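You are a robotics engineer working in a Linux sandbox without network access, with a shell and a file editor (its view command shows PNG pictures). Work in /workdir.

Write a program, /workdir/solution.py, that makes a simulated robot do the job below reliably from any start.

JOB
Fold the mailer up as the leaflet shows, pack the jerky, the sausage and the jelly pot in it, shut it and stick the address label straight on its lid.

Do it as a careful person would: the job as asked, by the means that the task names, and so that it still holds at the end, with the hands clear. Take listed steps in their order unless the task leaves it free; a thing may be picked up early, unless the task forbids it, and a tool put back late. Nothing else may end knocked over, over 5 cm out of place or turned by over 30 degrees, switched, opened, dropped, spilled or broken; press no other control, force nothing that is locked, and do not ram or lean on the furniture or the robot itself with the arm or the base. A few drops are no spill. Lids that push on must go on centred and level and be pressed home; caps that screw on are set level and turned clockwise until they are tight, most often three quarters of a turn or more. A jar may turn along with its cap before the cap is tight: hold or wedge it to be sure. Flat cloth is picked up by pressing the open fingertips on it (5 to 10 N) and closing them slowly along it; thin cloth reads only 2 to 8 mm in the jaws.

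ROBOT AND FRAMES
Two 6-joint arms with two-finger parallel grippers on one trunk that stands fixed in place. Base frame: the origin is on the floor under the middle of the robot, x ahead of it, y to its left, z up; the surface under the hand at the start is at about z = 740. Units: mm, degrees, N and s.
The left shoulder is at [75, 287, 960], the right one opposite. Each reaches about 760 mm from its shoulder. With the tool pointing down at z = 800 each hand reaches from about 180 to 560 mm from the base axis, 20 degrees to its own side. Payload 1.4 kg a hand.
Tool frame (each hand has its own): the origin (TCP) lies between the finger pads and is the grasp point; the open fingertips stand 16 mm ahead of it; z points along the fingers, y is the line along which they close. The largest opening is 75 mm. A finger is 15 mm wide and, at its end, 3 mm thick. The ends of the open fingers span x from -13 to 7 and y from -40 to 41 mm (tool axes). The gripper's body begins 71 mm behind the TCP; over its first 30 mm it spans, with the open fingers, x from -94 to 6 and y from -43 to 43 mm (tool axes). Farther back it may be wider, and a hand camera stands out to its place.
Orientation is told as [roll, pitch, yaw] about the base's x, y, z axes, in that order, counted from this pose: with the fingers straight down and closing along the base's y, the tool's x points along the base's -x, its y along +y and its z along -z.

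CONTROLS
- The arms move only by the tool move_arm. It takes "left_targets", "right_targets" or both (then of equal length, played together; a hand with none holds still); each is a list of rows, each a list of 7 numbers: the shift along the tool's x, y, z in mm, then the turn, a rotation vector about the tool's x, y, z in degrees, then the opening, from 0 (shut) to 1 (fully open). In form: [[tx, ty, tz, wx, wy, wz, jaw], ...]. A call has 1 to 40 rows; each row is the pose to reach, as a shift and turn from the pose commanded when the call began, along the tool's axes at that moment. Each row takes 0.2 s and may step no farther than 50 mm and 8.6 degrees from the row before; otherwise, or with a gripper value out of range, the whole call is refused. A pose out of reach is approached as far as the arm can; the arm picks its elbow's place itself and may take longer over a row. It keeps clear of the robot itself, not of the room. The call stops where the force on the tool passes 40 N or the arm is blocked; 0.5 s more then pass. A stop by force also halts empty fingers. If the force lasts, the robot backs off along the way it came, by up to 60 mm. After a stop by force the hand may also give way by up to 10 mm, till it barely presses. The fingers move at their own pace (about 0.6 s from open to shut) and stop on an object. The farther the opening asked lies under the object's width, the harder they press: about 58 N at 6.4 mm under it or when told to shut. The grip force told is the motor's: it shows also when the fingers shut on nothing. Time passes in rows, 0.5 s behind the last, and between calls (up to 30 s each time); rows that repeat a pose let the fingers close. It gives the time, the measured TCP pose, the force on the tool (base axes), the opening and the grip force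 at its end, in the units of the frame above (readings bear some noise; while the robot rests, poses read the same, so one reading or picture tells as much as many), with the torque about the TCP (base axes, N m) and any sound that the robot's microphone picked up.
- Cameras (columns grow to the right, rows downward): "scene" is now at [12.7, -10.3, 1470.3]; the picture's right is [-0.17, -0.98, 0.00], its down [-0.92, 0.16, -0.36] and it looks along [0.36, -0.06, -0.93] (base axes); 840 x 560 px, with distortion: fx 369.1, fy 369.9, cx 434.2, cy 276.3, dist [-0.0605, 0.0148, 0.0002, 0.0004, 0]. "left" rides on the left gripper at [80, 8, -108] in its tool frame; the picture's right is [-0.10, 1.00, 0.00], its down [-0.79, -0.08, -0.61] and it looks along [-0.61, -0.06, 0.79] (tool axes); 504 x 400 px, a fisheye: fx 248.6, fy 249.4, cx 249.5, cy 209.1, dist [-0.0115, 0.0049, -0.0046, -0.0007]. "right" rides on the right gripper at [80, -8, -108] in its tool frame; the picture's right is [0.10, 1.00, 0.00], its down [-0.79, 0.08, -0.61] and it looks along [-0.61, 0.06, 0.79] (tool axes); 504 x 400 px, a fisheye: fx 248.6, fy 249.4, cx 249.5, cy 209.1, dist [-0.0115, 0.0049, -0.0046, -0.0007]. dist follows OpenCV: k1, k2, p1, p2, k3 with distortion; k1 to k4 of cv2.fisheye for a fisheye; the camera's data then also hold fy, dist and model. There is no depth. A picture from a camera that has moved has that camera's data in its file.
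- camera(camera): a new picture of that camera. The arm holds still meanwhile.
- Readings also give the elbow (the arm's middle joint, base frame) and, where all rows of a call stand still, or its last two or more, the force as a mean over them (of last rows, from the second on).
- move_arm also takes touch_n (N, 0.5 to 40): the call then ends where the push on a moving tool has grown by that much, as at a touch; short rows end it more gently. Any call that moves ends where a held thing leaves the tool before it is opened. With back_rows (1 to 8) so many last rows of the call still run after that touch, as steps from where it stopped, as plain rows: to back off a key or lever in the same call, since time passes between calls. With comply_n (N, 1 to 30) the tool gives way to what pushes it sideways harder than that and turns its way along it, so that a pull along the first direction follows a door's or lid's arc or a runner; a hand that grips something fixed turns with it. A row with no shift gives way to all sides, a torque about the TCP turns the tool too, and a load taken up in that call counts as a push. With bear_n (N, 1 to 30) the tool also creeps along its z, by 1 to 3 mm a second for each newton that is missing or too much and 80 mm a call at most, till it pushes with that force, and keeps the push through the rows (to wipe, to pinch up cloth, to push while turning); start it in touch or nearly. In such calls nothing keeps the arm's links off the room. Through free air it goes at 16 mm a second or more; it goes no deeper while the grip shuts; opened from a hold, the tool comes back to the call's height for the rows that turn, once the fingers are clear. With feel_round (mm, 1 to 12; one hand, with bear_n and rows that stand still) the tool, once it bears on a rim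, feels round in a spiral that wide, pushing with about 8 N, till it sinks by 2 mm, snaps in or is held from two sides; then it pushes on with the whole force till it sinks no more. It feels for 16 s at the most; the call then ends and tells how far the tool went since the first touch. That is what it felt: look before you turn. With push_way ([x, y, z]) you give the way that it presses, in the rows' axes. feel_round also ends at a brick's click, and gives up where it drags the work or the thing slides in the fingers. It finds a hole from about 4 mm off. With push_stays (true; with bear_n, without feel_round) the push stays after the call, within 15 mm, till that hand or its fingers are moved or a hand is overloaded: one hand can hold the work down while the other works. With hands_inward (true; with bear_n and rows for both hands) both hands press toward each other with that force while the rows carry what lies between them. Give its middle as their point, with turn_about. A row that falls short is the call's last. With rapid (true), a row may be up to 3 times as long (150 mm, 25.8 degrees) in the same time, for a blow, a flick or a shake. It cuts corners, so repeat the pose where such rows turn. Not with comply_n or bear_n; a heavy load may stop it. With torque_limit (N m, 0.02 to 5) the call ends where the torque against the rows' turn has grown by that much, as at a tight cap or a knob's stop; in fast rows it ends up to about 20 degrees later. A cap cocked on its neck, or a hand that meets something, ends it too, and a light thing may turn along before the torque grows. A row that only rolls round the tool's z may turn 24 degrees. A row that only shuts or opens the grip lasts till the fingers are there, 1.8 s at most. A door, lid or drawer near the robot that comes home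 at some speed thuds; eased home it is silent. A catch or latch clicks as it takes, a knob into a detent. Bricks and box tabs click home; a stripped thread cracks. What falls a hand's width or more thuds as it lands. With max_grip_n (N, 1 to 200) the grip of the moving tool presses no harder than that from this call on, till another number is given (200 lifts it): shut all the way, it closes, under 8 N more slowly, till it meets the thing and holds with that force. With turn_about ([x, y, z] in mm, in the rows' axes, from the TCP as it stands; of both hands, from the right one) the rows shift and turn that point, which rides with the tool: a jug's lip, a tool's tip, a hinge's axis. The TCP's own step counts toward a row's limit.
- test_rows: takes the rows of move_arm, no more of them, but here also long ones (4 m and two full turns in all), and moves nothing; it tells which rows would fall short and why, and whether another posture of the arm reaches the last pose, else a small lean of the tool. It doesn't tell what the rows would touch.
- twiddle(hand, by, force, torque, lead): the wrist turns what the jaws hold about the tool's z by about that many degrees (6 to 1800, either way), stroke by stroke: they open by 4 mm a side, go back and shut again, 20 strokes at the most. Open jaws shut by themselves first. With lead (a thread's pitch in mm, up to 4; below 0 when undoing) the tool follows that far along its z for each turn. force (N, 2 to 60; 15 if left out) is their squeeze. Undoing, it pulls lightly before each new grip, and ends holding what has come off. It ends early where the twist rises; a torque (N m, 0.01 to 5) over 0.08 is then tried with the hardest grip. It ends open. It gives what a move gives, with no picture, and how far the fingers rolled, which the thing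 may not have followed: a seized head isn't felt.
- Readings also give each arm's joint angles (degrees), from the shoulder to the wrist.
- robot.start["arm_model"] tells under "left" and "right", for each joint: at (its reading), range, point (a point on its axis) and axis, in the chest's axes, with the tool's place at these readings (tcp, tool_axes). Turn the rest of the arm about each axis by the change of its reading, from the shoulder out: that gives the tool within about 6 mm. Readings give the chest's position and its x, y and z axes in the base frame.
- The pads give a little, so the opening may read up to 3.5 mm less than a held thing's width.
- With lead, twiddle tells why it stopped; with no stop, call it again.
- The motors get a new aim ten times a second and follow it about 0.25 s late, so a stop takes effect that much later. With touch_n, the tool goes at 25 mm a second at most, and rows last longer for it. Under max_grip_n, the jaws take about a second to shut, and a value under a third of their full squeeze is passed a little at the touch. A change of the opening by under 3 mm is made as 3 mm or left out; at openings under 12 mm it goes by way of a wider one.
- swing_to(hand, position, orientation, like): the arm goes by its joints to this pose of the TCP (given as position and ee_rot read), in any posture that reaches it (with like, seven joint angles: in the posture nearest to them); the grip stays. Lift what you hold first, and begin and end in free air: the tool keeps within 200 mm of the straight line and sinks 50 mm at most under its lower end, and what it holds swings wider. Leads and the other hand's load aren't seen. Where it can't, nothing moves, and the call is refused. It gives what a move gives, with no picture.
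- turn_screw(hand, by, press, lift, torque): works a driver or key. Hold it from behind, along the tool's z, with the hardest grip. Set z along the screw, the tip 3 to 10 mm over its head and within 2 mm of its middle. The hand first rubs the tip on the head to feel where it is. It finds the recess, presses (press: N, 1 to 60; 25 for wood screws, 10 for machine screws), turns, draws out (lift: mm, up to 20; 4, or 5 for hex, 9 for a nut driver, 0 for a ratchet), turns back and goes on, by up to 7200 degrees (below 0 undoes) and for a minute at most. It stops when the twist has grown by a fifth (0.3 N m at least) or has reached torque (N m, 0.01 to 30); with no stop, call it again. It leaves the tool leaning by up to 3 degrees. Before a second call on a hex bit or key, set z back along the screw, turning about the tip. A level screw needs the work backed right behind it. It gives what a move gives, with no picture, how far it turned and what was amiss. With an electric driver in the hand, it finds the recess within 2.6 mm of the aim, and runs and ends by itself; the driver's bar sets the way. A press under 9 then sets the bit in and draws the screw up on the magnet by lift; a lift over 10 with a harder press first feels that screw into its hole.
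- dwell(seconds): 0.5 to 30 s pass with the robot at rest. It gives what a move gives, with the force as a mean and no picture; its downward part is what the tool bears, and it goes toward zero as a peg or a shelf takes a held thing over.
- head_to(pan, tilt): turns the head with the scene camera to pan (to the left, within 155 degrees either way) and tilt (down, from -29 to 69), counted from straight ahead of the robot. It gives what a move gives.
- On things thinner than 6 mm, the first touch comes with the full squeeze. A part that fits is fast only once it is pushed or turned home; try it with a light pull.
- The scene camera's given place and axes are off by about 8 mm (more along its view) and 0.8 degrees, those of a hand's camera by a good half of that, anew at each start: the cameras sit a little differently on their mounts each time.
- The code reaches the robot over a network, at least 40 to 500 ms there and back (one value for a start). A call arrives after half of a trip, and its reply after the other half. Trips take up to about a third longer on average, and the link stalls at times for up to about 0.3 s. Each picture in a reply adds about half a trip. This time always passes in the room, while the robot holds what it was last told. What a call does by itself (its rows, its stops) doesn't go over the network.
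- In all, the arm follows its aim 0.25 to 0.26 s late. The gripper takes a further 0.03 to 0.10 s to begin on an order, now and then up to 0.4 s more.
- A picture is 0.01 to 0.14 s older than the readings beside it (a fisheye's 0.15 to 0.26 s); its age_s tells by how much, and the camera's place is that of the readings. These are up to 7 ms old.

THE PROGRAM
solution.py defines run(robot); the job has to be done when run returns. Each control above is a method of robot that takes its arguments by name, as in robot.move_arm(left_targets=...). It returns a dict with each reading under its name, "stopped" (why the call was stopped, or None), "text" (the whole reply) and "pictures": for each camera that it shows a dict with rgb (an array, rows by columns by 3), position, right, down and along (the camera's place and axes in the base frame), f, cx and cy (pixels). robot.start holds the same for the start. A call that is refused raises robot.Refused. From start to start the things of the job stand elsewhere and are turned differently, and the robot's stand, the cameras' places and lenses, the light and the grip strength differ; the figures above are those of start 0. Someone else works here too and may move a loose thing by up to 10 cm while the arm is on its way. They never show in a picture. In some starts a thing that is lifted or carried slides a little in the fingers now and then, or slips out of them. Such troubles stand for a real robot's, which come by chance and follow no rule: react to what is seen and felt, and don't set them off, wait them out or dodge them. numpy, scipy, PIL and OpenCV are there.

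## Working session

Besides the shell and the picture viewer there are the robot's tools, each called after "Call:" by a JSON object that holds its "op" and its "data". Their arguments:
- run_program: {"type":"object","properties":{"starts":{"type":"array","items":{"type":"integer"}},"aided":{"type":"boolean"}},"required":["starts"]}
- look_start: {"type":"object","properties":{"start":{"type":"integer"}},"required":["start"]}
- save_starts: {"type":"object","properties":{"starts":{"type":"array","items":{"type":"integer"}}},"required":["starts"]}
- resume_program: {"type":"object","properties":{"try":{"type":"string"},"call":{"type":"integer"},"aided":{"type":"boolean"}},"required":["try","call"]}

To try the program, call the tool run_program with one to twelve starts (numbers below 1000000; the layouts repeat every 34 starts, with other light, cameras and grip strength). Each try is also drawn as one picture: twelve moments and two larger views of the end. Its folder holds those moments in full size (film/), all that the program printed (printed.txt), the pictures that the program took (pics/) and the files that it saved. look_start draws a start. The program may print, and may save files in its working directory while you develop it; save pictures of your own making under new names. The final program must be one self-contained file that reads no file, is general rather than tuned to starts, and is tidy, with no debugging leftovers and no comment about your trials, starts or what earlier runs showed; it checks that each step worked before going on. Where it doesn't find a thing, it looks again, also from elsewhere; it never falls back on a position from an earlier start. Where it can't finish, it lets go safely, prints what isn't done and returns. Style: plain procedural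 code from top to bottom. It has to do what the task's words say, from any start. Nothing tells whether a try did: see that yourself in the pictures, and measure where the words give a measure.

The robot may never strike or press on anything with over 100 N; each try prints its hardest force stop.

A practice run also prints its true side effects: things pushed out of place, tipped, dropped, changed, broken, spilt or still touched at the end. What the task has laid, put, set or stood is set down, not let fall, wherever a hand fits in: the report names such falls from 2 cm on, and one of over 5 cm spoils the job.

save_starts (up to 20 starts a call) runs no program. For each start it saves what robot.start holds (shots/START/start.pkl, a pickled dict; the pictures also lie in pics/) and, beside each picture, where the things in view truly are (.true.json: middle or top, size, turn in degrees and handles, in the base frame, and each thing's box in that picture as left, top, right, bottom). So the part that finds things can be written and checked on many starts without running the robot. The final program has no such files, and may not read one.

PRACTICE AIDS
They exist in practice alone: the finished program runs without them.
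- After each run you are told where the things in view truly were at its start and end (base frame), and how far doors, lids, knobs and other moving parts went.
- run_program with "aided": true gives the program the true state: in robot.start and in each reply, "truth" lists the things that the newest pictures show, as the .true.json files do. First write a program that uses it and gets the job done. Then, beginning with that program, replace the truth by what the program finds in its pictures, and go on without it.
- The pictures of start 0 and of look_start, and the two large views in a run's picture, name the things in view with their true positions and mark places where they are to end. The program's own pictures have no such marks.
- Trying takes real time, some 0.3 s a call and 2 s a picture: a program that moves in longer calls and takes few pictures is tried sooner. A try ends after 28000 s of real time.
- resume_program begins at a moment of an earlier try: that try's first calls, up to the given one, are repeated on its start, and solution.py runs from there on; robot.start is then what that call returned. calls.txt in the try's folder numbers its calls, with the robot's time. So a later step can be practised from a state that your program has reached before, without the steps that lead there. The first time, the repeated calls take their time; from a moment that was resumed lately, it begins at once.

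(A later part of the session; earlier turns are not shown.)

```bash
cd /workdir; wc -l src/*.py; ls runs | tail -20
```

```text
  379 src/1_core.py
  531 src/2_vision.py
  320 src/3_room.py
  417 src/4_fold.py
   60 src/5_pack.py
  202 src/6_close.py
  193 src/7_label.py
   52 src/9_run.py
 2154 total
109_start30
109_start31
109_start7
109_start9
110_start3
111_start1
111_start12
111_start16
111_start19
111_start25
111_start29
111_start3
111_start30
111_start33
111_start5
111_start7
111_start9
112_start29
113_start5
114_start30
```

```bash
cd /workdir; cat src/5_pack.py src/9_run.py
```

```text
# ---------------------------------------------------------------- packing

# The fingertips' place in the mailer, and how far the hand leans to its front to get near the back wall.
PACKING = {'sausage': ((-8, 34, 15), 20), 'jerky': ((0, -11, 11), 0), 'jelly pot': ((0, -10, 38), 0)}


def put_in(name, R):
    """Set the food in the left hand down in the mailer; tells whether it was still held then."""
    place, leaning = box_point(*PACKING[name][0]), rot(box_way(1, 0, 0), PACKING[name][1])
    camera_side = R[:, 0] @ rot(Z, S.box['yaw'])
    R = rot(Z, 180 - np.degrees(np.arctan2(camera_side[1], camera_side[0]))) @ R

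    def at(lift, off=0):
        return tip(place + off + lift * leaning @ Z, leaning @ R)

    way_in = [tip(box_point(-190, -60, 130), R), tip(box_point(0, -50, 130), R), at(80, box_way(0, -8, 20))]
    travel('left', way_in[0])
    if not holds(name):
        return False
    move('left', *way_in[1:], at(45))
    off = .7 * (place + 45 * leaning @ Z - where('left')) * (1, 1, 0)
    move('left', at(0, off), step=10)
    if where('left')[2] > place[2] + 9:  # a finger stands on what is in there: come down in front of it
        move('left', at(40), at(40, box_way(0, -9, 0)), at(0, box_way(0, -9, 0)), at(0, off), step=10)
    held = holds(name)
    jaws('left', THINGS[name].size[1] + 9)
    move('left', at(55), step=15)
    move('left', *way_in[::-1])
    return held


def lies_in_mailer(name, held):
    """A food that was held until it was set down may be hidden by the walls; any other one has to be seen."""
    found = find_thing(look('left')[0], name, (450, 150), 450)
    if found and found.score > .5 and found.place[0] < S.table.back:
        S.things[name] = found
    elif held:
        return True
    else:
        locate(name)
    x, y, _ = in_box(S.things[name].place)
    return abs(x) < 92 and abs(y) < 60


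def pack(name):
    if not S.packed:
        carry_to('rest', 25)
    for _ in range(6):
        choice = pick(name, lambda: grasps(name)[:1])
        if not choice:
            set_aside(name, room_from([rectangle(box_point(0, 0, 0), S.box['yaw'], 440, 500)]))
            continue
        held = put_in(name, choice[0])
        jaws('left', OPEN)
        park('left')
        if lies_in_mailer(name, held):
            return S.packed.append(name)
    raise Failure(f'the {name} could not be packed')


# ---------------------------------------------------------------- the job

STEPS = (
    ('finding the blank', calibrate),
    ('making room', make_room),
    ('laying out the blank', lay_out_blank),
    ('folding up the front wall', fold_front_wall),
    ('folding up the back wall', fold_back_wall),
    ('turning', lambda: carry_to('right')),
    ('folding in the right ears', lambda: fold_ears('right')),
    ('locking the right side', lambda: fold_side('right')),
    ('folding in the left ears', lambda: fold_ears('left')),
    ('locking the left side', lambda: fold_side('left')),
    ('packing the sausage', lambda: pack('sausage')),
    ('packing the jerky', lambda: pack('jerky')),
    ('packing the jelly pot', lambda: pack('jelly pot')),
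    ('folding in the wings of the lid', crease_wings),
    ('folding in the tuck flap', crease_flap),
    ('shutting the lid', shut_lid),
    ('sticking the label on', stick_label),
)


def begin(robot):
    S.robot, S.reply = robot, robot.start
    S.command = {hand: (*read_pose(hand), min(OPEN, jaw_gap(hand))) for hand in SIDE}
    S.errors = {'scene': np.zeros(6), 'left': np.zeros(15), 'right': np.zeros(15)}
    S.adrift, S.things, S.packed, S.fixed, S.clicks = set(SIDE), {}, [], {}, 0
    S.walls, S.wariness = np.full(2, np.inf), dict.fromkeys(FOODS, 0)


def let_go():
    """Set down a food that the left hand may hold, and take both hands away."""
    if S.command['left'][2] == 0 and jaw_gap('left') > 25:
        p, R, _ = commanded('left')
        move('left', (p - Z * (where('left')[2] - TABLE_Z - 8), R, None), step=5, touch_n=8)
    move_hands({hand: [(None, None, np.clip(jaw_gap(hand) + 15, 35, OPEN))] for hand in SIDE})
    lift_off(*SIDE)
    park(*SIDE)


def run(robot):
    begin(robot)
    for number, (_, step) in enumerate(STEPS):
        try:
            step()
        except Failure as failure:
            print(f'Stopped: {failure}. Not done:', ', '.join(name for name, _ in STEPS[number:]))
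            with suppress(Failure):
                let_go()
            return
    print('The mailer is folded, packed, shut and labelled.')
```

```bash
cd /workdir; cat src/1_core.py
```

```text
"""Fold a mailer from its flat blank, pack three foods in it, shut it and label it.

The arms and cameras are first calibrated on the flat blank. From then on a jointed model of the
card is fitted to the pictures before and after each step. Units: mm, degrees, N.
A pose is (TCP position, tool axes as columns, jaw gap), where None keeps what is commanded.
Mailer axes: origin on the table under the middle of the floor, x to its right, y to its lid.
"""
import re
from contextlib import suppress
from itertools import product
from types import SimpleNamespace

import cv2
import numpy as np
from scipy.ndimage import map_coordinates
from scipy.optimize import least_squares
from scipy.spatial.transform import Rotation

S = SimpleNamespace()  # all that is known about the robot and the things
X, Y, Z = np.eye(3)
TABLE_Z = 740.0
SIDE = {'left': 1, 'right': -1}
OTHER = {'left': 'right', 'right': 'left'}


class Failure(Exception):
    """A step cannot be done."""


# ---------------------------------------------------------------- geometry

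def vec(*values):
    return np.array(values, float)


def unit(v):
    return v / np.linalg.norm(v, axis=-1, keepdims=True)


def cos_sin(angle):
    return np.cos(np.radians(angle)), np.sin(np.radians(angle))


def wrap(angle):
    return (angle + 180) % 360 - 180


def rot(axis, angle):
    x, y, z = axis
    c, s = cos_sin(angle)
    k = np.array([[0, -z, y], [z, 0, -x], [-y, x, 0]])
    return np.eye(3) + s * k + (1 - c) * k @ k


def from_turn(turn):
    return Rotation.from_rotvec(turn, degrees=True).as_matrix()


def to_turn(R):
    return Rotation.from_matrix(R).as_rotvec(degrees=True)


def frame(z, x):
    """Tool axes with the fingers along z and the camera's side toward x."""
    z = unit(z)
    x = unit(x - z * (x @ z))
    return np.column_stack([x, np.cross(z, x), z])


def tilted(way, tilt, camera_side):
    """Tool axes that point down, with the fingertips leading toward `way` by `tilt`."""
    c, s = cos_sin(tilt)
    return frame(way * s - Z * c, camera_side * (1, 1, 0))


def tip(point, R, gap=None, x=0, y=0):
    """The pose that puts the spot (x, y) of the fingertips' plane at `point`."""
    return point - R @ vec(x, y, TIP[2]), R, gap


def against(point, normal, R):
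    """The pose whose shut fingertips touch a panel's middle plane at `point`, pushing along `normal`."""
    return tip(point - normal * (1.5 + np.abs(normal @ R) @ (6.5, 3, 0)), R, 0)


# ---------------------------------------------------------------- arms

DOWN = np.diag([-1.0, 1, -1])
TIP = vec(0, 0, 16)
OPEN = 75
LIMITS = vec([-148, 173], [-88, 118], [40, 175], [-88, 88], [2, 178], [-118, 118])
STIFFNESS = vec(80, 80, 80, 10, 10, 10)  # N m / rad
LEVERS = vec(.5, .5, .45, .25, .18, .06)  # about the longest lever of the fingertips at each joint, m
SAG = vec(0, 1.8, 0, 3.5, 4.5, 4.5)  # unread bend of each joint per metre of the hand's lever
HAND_BALLS = vec([90, 0, -118, 22], [-44, 0, -115, 32], [-44, 0, -170, 34], [-77, 37, -67, 22], [-77, -37, -67, 22],
                 [-4, 46, -55, 14], [-4, -46, -55, 14])  # x, y, z and radius in the tool's frame
# An arm's errors: six joint offsets, a shift of the whole arm, shift and turn of its camera.
ARM_SPREAD = vec(1, 1, 1, 3, 3, 3, 15, 6, 5, 5, 5, 5, .5, .5, .5)


def shoulder(hand):
    return vec(60, 300 * SIDE[hand], 960)


def forward(hand, q):
    """TCP position, tool axes and Jacobian (per radian, in metres) at these joint angles."""
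    s = SIDE[hand]
    links = ((-s * Z, q[0], (20, 0, 0)), (Y, q[1], (0, 0, 264)), (Y, q[2] - 90, (245, 0, 60)),
             (Y, q[3] - 90, (0, 0, -74)), (s * X, q[4] - 90, (0, 0, 0)), (s * Z, q[5], (-44, 0, -166.3)))
    p, R, points, axes = shoulder(hand), np.eye(3), [], []
    for axis, angle, link in links:
        points.append(p)
        axes.append(R @ axis)
        R = R @ rot(axis, angle)
        p = p + R @ link
    return p, R @ DOWN, np.hstack([np.cross(axes, p - points) / 1000, axes]).T


def inverse(hand, p, R):
    """Joint angles for a pose. Beyond reach the elbow comes out stretched, outside its limits."""
    s = SIDE[hand]
    d = p - R @ vec(44, 0, 166.3) - shoulder(hand)
    bearing = np.degrees(np.arctan2(d[1], d[0]))
    m = rot(Z, -bearing) @ R @ DOWN
    pitch, roll = np.degrees(np.arctan2([m[0, 2], m[1, 0]], [m[2, 2], m[1, 1]]))
    swing = np.degrees(np.arcsin(np.clip(-m[1, 2], -1, 1)))
    wrist = vec(np.hypot(d[0], d[1]) - 20, 0, d[2]) + rot(Y, pitch) @ vec(0, 0, 74)
    upper, fore = 264, np.hypot(245, 60)
    bend = np.arccos(np.clip((wrist @ wrist - upper ** 2 - fore ** 2) / (2 * upper * fore), -1, 1))
    lift = np.degrees(np.arctan2(wrist[0], wrist[2]) - np.arctan2(fore * np.sin(bend), upper + fore * np.cos(bend)))
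    elbow = np.degrees(bend + np.arctan2(60, 245))
    return vec(-s * bearing, lift, elbow, wrap(pitch - lift - elbow + 180), 90 + s * swing, s * roll)


def torques(R, jacobian, force, at):
    return jacobian.T @ np.r_[force, np.cross(R @ at / 1000, force)]


def joint_error(hand, q, errors):
    _, R, jacobian = forward(hand, q)
    return errors[:6] + SAG * torques(R, jacobian, -Z, vec(-20, 0, -90))


def true_pose(hand, q, errors):
    """Where the tool truly is when its motors read q."""
    p, R, _ = forward(hand, q + joint_error(hand, q, errors))
    return p + errors[6:9], R


def true_joints(hand, pose):
    return inverse(hand, pose[0] - S.errors[hand][6:9], pose[1])


def motor_joints(hand, pose):
    q = true_joints(hand, pose)
    return q - joint_error(hand, q, S.errors[hand])


def reachable(hand, pose):
    """The pose itself, or else the one within the joints' limits that turns the tool least about its fingertips."""
    p, R, gap = pose
    q, low, high = motor_joints(hand, pose), LIMITS[:, 0] + 1, LIMITS[:, 1] - 1
    if np.all((low <= q) & (q <= high)):
        return pose

    def miss(q):
        at, axes = true_pose(hand, q, S.errors[hand])
        return np.r_[at + axes @ TIP - p - R @ TIP, .4 * to_turn(R.T @ axes)]

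    q = least_squares(miss, q.clip(low + 1, high - 1), bounds=(low, high), ftol=1e-3).x
    return *true_pose(hand, q, S.errors[hand]), gap


def margin(hand, pose):
    """How far the nearest joint stays from its limit; below zero the pose is out of reach."""
    q = true_joints(hand, pose)
    q = np.array([q, q - S.errors[hand][:6]])
    return min((q - LIMITS[:, 0]).min(), (LIMITS[:, 1] - q).min())


def room_from_walls(p, R):
    """The hand's room from the leaflet ahead and from the wall on the left."""
    return S.walls - ((p + HAND_BALLS[:, :3] @ R.T)[:, :2] + HAND_BALLS[:, 3:]).max(0)


def ease(hand, pose):
    """The least of the joints' margin and the hand's room from the walls and from the shelf that carries the arms."""
    p, R, _ = forward(hand, motor_joints(hand, pose))
    x, y, z = (p + HAND_BALLS[:, :3] @ R.T).T
    outside = np.linalg.norm(np.clip([x - 152, np.abs(y) - 440, np.abs(z - 832) - 40], 0, None), axis=0)
    return min(margin(hand, pose), (outside - HAND_BALLS[:, 3]).min() - 18, *room_from_walls(*pose[:2]))


def read_pose(hand):
    turn = Rotation.from_euler('xyz', S.reply[hand + '_ee_rot'], degrees=True)
    return vec(*S.reply[hand + '_position']), turn.as_matrix() @ DOWN


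def read_joints(hand):
    return inverse(hand, *read_pose(hand))


def jaw_gap(hand):
    return S.reply[hand + '_finger_gap']


def where(hand, at=TIP):
    """The true place of a point of the tool."""
    p, R = true_pose(hand, read_joints(hand), S.errors[hand])
    return p + R @ at


def commanded(hand):
    p, R, gap = S.command[hand]
    return *true_pose(hand, inverse(hand, p, R), S.errors[hand]), gap


def lean(hand, pose, force, at=TIP):
    """The pose to command so that the soft arm stands at `pose` and pushes with `force`."""
    q = true_joints(hand, reachable(hand, pose))
    _, R, jacobian = forward(hand, q)
    p, R, _ = forward(hand, q + np.degrees(torques(R, jacobian, force, at) / STIFFNESS))
    return p + S.errors[hand][6:9], R, pose[2]


def felt(hand, at=TIP):
    """The force that the tool exerts, from how far the joints trail their command."""
    q = read_joints(hand)
    _, R, jacobian = forward(hand, q)
    weight = 1 / vec(.7, 1, 1, .1, .1, .1)
    per_newton = np.column_stack([torques(R, jacobian, axis, at) for axis in (X, Y, Z)])
    load = STIFFNESS * np.radians(inverse(hand, *S.command[hand][:2]) - q)
    return np.linalg.lstsq(per_newton * weight[:, None], load * weight, rcond=None)[0]


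def call(control, **arguments):
    try:
        reply = getattr(S.robot, control)(**arguments)
    except S.robot.Refused as refusal:
        raise Failure(f'{control} was refused: {refusal}') from refusal
    if 'left_position' in reply:
        S.reply = {key: value for key, value in reply.items() if key != 'pictures'}
    S.clicks += str(reply.get('heard')).count('click')
    return reply


def dwell(seconds):
    call('dwell', seconds=seconds)


def rows_between(hand, start, goal, count):
    """Motor poses at even steps of a straight move."""
    (p, R, gap), twist = start, to_turn(start[1].T @ goal[1])
    poses = [(p + (goal[0] - p) * share, R @ from_turn(twist * share), gap + (goal[2] - gap) * share)
             for share in np.linspace(0, 1, count + 1)]
    return [(*forward(hand, motor_joints(hand, reachable(hand, pose)))[:2], pose[2]) for pose in poses]


def steps_needed(start, goal, step, turn):
    return max(np.linalg.norm(goal[0] - start[0]) / step, np.linalg.norm(to_turn(start[1].T @ goal[1])) / turn)


def cut_into_rows(paths, step, turn):
    """Rows for the hands' paths, played together, each with the number of its way point."""
    now, rows = {hand: commanded(hand) for hand in paths}, []
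    for number, goals in enumerate(zip(*paths.values())):
        goal = {hand: reachable(hand, [old if new is None else new for old, new in zip(now[hand], pose)])
                for hand, pose in zip(paths, goals)}
        fewest = int(max(steps_needed(now[hand], goal[hand], step, turn) for hand in paths)) + 1
        for count in (fewest, fewest + 1, 2 * fewest + 1, 6 * fewest):
            legs = [rows_between(hand, now[hand], goal[hand], count) for hand in paths]
            if max(steps_needed(a, b, 49, 8.4) for leg in legs for a, b in zip(leg, leg[1:])) < 1:
                break
        rows += [(number, dict(zip(paths, row))) for row in list(zip(*legs))[1:]]
        now = goal
    return rows


def send(rows, options):
    """One move_arm call; tells why it ended early, or None."""
    targets = {}
    for hand in rows[0]:
        p0, R0, _ = S.command[hand]
        targets[hand + '_targets'] = [[*(R0.T @ (p - p0)).tolist(), *to_turn(R0.T @ R).tolist(),
                                       float(np.clip(gap / OPEN, 0, 1))] for p, R, gap in (row[hand] for row in rows)]
    reply = call('move_arm', **targets, **options)
    short = [int(re.search(r'\d+', reply[key])[0]) for key in reply if 'out of reach' in key]
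    S.command.update(rows[min(short, default=0) - 1])  # a row that falls short is the call's last
    if reply['stopped']:
        S.command = {hand: (*read_pose(hand), S.command[hand][2]) for hand in SIDE}
    S.adrift.update(SIDE if reply['stopped'] else rows[0] if short else ())
    return reply['stopped'] or ('out of reach' if short else None)


def move_hands(paths, step=30, turn=8, **options):
    """Take one or both hands through their way points; tells why they stopped early, or None."""
    resting = {hand: [commanded(hand)] for hand in SIDE if hand not in paths}
    for _ in range(3):
        rows, stop = cut_into_rows(paths, step, turn), None
        while rows and not stop:
            batch, rows = rows[:40], rows[40:]
            stop = send([row for _, row in batch], options)
        if stop and resting:  # a stop also takes the push off a hand that holds the card down
            send([row for _, row in cut_into_rows(resting, 10, turn)], {})
        if not stop or 'left the tool' not in stop:
            break
        # Card that slides between the jaws is reported as a lost load: go on from that row.
        reached = min(batch, key=lambda item: sum(
            np.linalg.norm(p - S.command[hand][0]) + abs(gap - jaw_gap(hand)) for hand, (p, _, gap) in item[1].items()))
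        paths = {hand: path[reached[0]:] for hand, path in paths.items()}
    return stop


def move(hand, *poses, **options):
    return move_hands({hand: list(poses)}, **options)


def jaws(hand, gap, force=200):
    move(hand, (None, None, gap), max_grip_n=force)


def follow(hand, poses, limit):
    """Push something along: overshoot each pose by as much as the joints give way just then, up to `limit` N."""
    for pose in poses:
        give = inverse(hand, *S.command[hand][:2]) - read_joints(hand)
        most = 1 + np.degrees(limit * LEVERS / STIFFNESS)
        p, R, _ = forward(hand, true_joints(hand, reachable(hand, pose)) + give / max(1, np.abs(give / most).max()))
        move(hand, (p + S.errors[hand][6:9], R, pose[2]), step=15)


def realign(hand):
    """After a stop the commanded pose is known only roughly: in free air, name it outright."""
    if hand in S.adrift:
        p, R, _ = S.command[hand]
        with suppress(Failure):
            call('swing_to', hand=hand, position=p.tolist(),
                 orientation=Rotation.from_matrix(R @ DOWN).as_euler('xyz', degrees=True).tolist(),
                 like=np.insert(inverse(hand, p, R), 2, 0).tolist())
            S.adrift.discard(hand)


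def lift_off(*hands, height=100):
    """Take the push off these hands where they stand, and raise them."""
    poses = {hand: true_pose(hand, read_joints(hand), S.errors[hand]) for hand in hands}
    if not move_hands({hand: [(p + 3 * Z, R, None), (p + height * Z, R, None)] for hand, (p, R) in poses.items()}, step=20):
        for hand in hands:
            realign(hand)


def travel(hand, goal, height=0):
    """A long move, by the joints, with the fingertips no lower than at either end or than `height`."""
    def off_the_walls(p, R):
        return p + np.append(room_from_walls(p, R).clip(None, 0), 0)

    goal = reachable(hand, (off_the_walls(*goal[:2]), *goal[1:]))
    for _ in range(2):
        start, path = commanded(hand), []
        lowest = max(TABLE_Z + height, min((p + R @ TIP)[2] for p, R, _ in (start, goal)))
        q0, q1 = true_joints(hand, start), true_joints(hand, goal)
        for q in np.linspace(q0, q1, int(np.abs(q1 - q0).max() / 6) + 2):
            p, R, _ = forward(hand, q)
            p = off_the_walls(p + S.errors[hand][6:9], R)
            path.append((p + Z * max(0, lowest - (p + R @ TIP)[2]), R, None))
        stop = move(hand, *path, goal, step=45)
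        if not stop or np.linalg.norm(where(hand) - goal[0] - goal[1] @ TIP) < 25:
            return realign(hand)
        lift_off(hand, height=50)
    raise Failure(f'the {hand} hand could not get there: {stop}')


def park(*hands):
    """Put the open hands aside, the higher one first, where their cameras see the middle of the table."""
    for hand in sorted(hands, key=lambda hand: -where(hand)[2]):
        if where(hand)[2] < TABLE_Z + 40:
            lift_off(hand)
        outward = unit(vec(-.2, SIDE[hand], 0))
        travel(hand, tip(vec(350, 350 * SIDE[hand], 965), tilted(-outward, 30, outward), OPEN))
```

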